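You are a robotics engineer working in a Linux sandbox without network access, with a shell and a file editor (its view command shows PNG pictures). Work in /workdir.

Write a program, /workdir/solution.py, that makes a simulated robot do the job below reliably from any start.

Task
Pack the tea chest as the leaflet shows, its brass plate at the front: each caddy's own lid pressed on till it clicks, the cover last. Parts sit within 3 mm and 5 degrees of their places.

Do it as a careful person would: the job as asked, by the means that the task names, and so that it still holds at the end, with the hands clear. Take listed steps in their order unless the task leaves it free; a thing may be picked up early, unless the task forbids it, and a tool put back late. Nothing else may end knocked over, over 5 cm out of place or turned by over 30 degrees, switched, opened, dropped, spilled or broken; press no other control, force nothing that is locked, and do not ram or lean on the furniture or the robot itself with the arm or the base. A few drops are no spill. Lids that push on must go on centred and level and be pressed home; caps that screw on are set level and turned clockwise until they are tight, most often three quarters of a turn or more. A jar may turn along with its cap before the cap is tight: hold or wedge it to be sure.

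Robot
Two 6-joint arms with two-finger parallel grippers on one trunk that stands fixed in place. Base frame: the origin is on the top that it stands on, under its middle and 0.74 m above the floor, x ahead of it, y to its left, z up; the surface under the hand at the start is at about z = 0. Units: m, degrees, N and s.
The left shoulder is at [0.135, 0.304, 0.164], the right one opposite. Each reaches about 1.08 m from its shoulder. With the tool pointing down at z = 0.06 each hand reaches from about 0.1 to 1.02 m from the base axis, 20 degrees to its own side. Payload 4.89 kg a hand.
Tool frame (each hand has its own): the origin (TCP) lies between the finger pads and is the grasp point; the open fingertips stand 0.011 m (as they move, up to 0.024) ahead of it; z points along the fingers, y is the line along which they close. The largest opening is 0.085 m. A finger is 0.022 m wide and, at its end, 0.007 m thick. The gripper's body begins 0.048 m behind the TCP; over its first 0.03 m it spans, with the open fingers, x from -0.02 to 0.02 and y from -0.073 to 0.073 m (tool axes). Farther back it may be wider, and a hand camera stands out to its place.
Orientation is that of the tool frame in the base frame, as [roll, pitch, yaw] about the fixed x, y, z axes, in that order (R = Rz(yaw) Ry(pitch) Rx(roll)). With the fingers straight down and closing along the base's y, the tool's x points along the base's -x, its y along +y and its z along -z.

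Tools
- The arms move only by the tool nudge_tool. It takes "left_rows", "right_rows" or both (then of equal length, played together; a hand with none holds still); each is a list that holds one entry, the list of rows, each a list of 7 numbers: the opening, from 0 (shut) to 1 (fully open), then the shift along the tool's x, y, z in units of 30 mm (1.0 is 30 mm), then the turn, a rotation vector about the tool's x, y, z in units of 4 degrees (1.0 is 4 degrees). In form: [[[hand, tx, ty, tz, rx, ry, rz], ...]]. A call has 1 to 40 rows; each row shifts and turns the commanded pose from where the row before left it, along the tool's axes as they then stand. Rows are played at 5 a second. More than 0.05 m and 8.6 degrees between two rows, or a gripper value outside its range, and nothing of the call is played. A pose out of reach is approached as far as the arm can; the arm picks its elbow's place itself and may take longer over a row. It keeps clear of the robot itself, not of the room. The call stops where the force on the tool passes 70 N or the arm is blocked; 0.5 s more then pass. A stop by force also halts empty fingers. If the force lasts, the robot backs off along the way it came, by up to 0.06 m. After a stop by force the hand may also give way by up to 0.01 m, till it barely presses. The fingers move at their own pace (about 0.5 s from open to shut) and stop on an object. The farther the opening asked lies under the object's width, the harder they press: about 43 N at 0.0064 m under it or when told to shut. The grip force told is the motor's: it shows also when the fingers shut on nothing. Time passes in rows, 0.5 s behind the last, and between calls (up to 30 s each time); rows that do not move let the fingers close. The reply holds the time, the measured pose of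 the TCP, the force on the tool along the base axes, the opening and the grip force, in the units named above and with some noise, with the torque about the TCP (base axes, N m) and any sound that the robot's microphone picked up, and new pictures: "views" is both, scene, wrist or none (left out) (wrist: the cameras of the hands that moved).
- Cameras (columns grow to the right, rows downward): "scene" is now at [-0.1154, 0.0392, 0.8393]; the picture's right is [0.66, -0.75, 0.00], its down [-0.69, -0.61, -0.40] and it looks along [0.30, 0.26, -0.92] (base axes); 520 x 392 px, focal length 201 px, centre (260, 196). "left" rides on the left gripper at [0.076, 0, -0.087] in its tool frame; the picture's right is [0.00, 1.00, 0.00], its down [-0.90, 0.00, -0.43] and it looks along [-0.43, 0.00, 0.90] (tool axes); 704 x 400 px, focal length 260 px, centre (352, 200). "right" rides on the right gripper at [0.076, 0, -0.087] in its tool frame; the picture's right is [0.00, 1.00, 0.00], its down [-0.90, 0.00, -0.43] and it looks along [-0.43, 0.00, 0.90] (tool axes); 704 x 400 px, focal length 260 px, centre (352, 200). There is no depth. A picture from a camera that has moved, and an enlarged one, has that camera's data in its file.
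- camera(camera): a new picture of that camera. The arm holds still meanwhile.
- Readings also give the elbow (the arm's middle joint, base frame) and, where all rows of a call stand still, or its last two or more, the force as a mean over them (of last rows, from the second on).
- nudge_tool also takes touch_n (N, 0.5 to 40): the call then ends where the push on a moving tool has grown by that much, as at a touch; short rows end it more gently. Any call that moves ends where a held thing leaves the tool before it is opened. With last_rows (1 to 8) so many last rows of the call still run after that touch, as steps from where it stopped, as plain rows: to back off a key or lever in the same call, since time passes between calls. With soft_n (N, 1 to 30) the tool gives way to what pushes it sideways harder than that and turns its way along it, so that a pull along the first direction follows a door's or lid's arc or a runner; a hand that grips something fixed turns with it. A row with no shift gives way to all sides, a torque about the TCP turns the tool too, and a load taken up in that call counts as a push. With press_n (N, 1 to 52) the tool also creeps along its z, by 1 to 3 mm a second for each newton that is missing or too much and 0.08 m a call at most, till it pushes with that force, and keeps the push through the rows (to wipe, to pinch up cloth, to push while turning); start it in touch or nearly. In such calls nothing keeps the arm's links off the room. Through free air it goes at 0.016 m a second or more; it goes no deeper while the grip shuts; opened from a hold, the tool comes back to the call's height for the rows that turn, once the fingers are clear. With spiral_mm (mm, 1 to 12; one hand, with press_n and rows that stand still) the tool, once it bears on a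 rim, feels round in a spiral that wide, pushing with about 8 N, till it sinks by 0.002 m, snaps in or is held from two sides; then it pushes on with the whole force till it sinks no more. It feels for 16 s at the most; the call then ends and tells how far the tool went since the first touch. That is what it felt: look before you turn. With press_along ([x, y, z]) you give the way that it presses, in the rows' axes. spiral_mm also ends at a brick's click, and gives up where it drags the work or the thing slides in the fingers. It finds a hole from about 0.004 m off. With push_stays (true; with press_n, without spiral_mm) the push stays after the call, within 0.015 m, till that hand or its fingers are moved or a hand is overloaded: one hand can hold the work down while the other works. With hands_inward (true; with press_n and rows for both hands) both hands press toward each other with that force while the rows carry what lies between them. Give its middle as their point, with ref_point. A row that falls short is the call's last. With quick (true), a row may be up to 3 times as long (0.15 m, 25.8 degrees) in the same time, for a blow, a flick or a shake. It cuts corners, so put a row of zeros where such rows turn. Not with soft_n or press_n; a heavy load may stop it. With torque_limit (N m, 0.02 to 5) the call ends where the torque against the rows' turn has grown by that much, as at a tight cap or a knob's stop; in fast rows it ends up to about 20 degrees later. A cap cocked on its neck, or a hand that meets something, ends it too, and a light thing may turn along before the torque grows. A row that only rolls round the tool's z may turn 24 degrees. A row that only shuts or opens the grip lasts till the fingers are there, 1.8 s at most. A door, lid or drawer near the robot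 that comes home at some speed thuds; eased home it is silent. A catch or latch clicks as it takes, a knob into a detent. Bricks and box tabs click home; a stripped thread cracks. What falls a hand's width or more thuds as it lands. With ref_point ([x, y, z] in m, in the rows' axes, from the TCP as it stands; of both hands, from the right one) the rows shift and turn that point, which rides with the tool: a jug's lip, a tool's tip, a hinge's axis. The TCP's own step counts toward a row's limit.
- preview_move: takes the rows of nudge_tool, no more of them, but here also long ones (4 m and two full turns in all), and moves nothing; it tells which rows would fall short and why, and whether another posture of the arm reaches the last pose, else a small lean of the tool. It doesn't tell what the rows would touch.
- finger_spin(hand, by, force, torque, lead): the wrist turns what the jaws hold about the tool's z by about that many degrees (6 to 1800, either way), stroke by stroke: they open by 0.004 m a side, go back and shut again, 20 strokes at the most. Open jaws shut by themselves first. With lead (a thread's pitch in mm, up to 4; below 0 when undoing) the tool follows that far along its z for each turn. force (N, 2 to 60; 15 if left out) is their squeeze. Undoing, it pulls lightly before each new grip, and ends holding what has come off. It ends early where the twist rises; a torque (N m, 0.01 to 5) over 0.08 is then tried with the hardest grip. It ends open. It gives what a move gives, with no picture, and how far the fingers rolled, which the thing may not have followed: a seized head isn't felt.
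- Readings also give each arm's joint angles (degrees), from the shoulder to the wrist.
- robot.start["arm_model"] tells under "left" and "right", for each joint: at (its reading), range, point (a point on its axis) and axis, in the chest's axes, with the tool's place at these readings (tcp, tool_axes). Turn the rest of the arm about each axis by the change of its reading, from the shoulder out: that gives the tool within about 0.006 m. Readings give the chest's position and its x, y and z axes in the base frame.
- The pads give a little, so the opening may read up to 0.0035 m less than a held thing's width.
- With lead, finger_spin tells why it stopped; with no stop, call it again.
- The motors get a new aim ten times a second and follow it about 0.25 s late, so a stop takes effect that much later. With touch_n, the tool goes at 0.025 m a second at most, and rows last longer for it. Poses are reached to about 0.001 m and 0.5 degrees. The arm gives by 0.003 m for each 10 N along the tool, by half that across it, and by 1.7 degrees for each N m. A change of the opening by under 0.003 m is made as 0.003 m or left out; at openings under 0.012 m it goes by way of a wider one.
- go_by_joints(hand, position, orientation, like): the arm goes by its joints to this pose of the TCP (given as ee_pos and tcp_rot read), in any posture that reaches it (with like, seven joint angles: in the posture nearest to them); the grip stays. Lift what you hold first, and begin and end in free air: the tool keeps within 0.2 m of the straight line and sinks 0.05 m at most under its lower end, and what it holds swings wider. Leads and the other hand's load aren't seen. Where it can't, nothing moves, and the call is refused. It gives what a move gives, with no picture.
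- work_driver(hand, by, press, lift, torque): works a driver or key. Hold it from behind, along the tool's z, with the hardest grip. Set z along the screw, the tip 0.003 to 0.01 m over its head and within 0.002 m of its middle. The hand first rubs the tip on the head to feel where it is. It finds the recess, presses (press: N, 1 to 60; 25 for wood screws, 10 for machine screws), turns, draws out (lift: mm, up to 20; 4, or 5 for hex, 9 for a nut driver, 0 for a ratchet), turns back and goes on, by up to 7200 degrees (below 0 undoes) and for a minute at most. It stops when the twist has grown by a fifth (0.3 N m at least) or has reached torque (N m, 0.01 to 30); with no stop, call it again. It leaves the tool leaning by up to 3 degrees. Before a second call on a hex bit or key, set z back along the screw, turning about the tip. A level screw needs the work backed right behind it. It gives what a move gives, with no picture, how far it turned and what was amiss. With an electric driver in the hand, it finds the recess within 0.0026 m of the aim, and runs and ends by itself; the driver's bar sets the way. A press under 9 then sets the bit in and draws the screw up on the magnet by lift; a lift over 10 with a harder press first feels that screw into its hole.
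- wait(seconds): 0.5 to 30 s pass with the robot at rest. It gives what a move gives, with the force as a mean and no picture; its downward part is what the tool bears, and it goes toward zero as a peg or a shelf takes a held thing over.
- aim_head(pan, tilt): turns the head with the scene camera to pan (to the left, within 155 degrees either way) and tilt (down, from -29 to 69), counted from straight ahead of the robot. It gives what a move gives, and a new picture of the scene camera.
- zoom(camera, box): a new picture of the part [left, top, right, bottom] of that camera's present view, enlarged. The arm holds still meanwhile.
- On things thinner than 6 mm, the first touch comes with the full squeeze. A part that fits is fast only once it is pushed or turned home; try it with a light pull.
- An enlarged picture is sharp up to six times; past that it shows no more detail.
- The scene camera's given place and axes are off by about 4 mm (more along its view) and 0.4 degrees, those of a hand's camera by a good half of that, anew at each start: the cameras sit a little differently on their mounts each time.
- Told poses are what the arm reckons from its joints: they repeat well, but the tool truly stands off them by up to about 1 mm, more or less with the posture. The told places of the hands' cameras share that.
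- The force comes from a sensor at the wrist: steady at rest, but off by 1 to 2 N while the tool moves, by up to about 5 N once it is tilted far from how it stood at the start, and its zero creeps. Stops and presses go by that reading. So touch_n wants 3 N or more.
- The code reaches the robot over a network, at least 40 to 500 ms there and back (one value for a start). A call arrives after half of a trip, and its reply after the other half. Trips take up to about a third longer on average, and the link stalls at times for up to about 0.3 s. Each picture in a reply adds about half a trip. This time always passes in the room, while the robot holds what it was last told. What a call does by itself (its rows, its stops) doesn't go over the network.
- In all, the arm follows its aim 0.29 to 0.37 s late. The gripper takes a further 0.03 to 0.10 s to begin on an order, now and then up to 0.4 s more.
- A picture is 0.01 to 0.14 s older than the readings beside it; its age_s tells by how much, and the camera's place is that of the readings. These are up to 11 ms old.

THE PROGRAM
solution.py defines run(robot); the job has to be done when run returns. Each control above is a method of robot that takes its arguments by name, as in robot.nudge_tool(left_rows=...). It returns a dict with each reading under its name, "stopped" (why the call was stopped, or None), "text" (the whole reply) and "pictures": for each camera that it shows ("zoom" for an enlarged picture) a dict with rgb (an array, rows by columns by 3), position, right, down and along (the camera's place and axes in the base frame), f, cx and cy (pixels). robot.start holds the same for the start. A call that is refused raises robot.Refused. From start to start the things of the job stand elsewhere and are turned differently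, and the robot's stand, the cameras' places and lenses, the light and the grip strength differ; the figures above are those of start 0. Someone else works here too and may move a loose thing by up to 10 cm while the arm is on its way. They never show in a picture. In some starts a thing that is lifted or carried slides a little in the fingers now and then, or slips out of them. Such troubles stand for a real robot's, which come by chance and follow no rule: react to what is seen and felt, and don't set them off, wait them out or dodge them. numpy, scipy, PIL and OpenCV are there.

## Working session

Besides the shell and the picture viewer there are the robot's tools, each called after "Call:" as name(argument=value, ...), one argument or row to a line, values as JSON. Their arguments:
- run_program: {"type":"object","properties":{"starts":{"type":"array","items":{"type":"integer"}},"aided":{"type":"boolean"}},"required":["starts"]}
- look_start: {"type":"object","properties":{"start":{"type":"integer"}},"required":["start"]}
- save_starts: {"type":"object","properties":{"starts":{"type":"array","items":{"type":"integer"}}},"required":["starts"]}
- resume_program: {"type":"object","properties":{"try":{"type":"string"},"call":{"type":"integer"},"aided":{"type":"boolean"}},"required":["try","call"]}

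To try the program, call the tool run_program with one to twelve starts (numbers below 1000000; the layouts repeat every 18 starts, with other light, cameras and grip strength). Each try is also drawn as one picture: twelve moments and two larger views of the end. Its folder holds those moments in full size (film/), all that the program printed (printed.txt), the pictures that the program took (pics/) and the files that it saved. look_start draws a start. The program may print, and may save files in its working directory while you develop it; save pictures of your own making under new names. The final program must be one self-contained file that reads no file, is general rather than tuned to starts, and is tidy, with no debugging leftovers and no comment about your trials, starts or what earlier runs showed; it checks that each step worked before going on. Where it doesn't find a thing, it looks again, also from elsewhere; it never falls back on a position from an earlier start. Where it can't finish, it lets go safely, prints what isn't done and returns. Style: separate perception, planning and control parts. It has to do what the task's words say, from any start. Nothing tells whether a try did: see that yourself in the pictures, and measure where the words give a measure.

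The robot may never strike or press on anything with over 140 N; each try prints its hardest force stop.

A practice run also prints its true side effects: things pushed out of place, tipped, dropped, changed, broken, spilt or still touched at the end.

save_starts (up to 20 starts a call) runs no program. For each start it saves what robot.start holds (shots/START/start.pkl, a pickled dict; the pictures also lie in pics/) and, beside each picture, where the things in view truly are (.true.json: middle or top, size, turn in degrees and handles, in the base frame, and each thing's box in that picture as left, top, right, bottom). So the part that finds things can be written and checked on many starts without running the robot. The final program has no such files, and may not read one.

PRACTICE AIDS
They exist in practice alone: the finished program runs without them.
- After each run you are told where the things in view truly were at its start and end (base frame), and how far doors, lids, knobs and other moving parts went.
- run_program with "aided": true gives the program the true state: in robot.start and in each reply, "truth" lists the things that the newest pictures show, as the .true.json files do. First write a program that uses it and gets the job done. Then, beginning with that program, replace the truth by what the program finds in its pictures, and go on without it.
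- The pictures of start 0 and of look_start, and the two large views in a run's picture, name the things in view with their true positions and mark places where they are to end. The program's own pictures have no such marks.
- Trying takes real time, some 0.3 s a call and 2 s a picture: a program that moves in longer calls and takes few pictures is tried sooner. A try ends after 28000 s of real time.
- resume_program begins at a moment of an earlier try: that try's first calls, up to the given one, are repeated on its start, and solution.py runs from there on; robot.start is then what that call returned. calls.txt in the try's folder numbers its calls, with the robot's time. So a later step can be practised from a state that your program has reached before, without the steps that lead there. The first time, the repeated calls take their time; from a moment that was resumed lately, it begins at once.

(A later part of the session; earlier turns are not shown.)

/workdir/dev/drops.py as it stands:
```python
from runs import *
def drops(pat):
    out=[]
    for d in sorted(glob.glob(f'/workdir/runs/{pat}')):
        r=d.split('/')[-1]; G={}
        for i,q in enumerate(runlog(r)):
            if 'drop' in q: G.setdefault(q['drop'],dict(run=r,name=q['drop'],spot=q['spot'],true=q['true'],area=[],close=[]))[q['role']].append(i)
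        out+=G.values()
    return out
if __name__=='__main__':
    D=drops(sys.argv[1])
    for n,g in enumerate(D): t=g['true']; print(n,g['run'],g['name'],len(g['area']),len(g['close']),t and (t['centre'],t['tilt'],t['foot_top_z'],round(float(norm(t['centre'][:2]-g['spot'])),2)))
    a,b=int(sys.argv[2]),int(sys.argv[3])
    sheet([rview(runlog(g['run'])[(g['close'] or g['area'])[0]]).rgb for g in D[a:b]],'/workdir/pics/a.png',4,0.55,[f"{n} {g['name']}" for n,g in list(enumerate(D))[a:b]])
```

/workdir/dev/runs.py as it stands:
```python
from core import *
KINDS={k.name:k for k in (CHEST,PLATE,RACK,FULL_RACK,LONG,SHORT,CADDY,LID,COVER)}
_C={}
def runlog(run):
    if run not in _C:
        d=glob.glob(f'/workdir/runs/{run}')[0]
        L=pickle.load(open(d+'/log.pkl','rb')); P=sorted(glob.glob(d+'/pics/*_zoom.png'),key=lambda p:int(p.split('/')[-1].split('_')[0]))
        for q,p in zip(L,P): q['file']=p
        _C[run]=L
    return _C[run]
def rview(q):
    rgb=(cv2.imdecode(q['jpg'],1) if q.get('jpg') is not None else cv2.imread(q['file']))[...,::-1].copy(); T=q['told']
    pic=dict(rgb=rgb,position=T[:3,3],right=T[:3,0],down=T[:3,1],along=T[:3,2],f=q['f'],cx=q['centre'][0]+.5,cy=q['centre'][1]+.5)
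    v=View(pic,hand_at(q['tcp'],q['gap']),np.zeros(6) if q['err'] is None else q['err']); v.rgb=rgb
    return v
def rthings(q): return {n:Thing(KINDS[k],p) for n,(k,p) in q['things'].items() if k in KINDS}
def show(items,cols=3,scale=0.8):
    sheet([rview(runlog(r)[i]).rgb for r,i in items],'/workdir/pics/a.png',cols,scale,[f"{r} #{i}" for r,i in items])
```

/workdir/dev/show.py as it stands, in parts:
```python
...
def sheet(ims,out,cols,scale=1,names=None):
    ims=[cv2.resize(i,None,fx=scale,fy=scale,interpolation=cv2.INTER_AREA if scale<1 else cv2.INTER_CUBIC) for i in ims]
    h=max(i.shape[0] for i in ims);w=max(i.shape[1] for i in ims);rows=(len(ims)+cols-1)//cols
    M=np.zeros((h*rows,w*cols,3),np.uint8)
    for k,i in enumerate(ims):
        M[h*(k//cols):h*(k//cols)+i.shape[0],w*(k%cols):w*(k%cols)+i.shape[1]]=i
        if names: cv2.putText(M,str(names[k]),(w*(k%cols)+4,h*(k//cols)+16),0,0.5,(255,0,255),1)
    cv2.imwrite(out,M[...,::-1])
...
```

```bash
cd /workdir/dev; python3 - <<'E'
from drops import *
D=drops('028*')+drops('030*')
for n,g in enumerate(D): t=g['true']; print(n,g['run'],g['name'],len(g['area']),len(g['close']),t and (np.round(t['centre'],3),t['tilt'],t['foot_top_z'],round(float(norm(t['centre'][:2]-g['spot'])),2)))
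ims=[];labs=[]
for n,g in enumerate(D):
    if g['close']:
        im=rview(runlog(g['run'])[g['close'][0]]).rgb; h,w=im.shape[:2]
        ims.append(im[h//2-150:h//2+130,w//2-150:w//2+150]);labs.append(f"{n} {g['name']}")
sheet(ims,'/workdir/pics/a.png',7,0.75,labs)
E
```

```text
0 028_start22 second short divider 3 3 (array([0.25, 0.23, 0.03]), 7, [0.004, 0.048], 0.15)
1 030_start19 green caddy 3 3 (array([0.24, 0.2 , 0.03]), 0, [0.0, 0.06], 0.01)
2 030_start19 red caddy 3 3 (array([0.38, 0.18, 0.02]), 90, [-0.007, 0.055], 0.22)
3 030_start19 yellow caddy 3 3 (array([0.27, 0.22, 0.03]), 0, [0.0, 0.06], 0.12)
4 030_start19 green lid 3 3 (array([0.28, 0.07, 0.01]), 180, [0.0, 0.015], 0.13)
5 030_start20 green caddy 3 3 (array([0.33, 0.25, 0.03]), 71, [-0.008, 0.072], 0.19)
6 030_start20 red caddy 3 1 (array([0.19, 0.44, 0.02]), 90, [-0.009, 0.057], 0.13)
7 030_start20 yellow caddy 3 3 (array([0.26, 0.32, 0.06]), 141, [0.013, 0.1], 0.06)
8 030_start20 white caddy 3 3 (array([0.19, 0.02, 0.02]), 90, [-0.004, 0.052], 0.13)
9 030_start25 green caddy 3 3 (array([ 0.28, -0.01,  0.02]), 90, [-0.009, 0.057], 0.34)
10 030_start25 red caddy 3 3 (array([0.28, 0.17, 0.03]), 0, [0.0, 0.06], 0.1)
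11 030_start28 green caddy 3 3 (array([ 0.34, -0.15,  0.02]), 90, [-0.008, 0.057], 0.11)
12 030_start28 red caddy 3 3 (array([ 0.3 , -0.03,  0.08]), 0, [0.052, 0.112], 0.03)
13 030_start28 yellow caddy 3 3 (array([ 0.21, -0.17,  0.02]), 90, [-0.01, 0.058], 0.14)
14 030_start28 blue caddy 3 3 (array([ 0.1 , -0.12,  0.02]), 90, [-0.009, 0.058], 0.16)
15 030_start28 green lid 3 3 (array([ 0.32, -0.16,  0.01]), 180, [0.0, 0.015], 0.16)
```

View /workdir/pics/a.png

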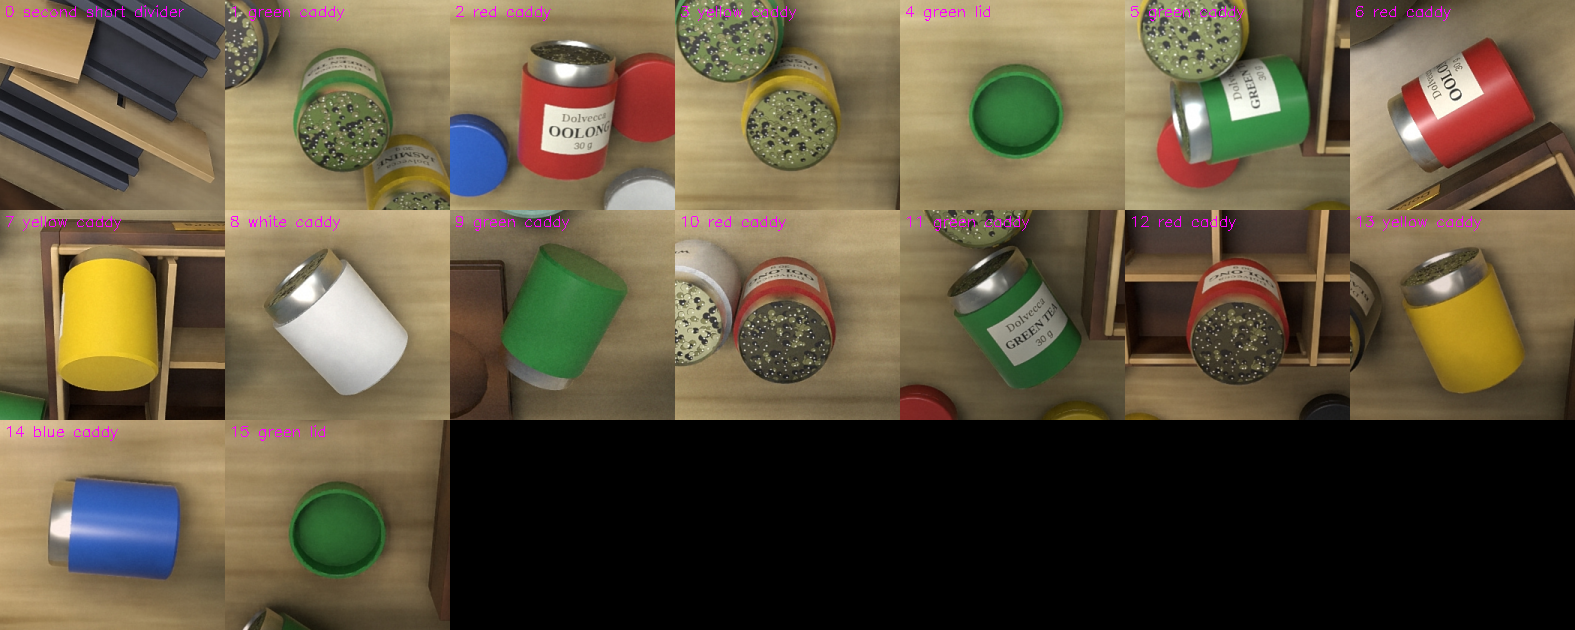

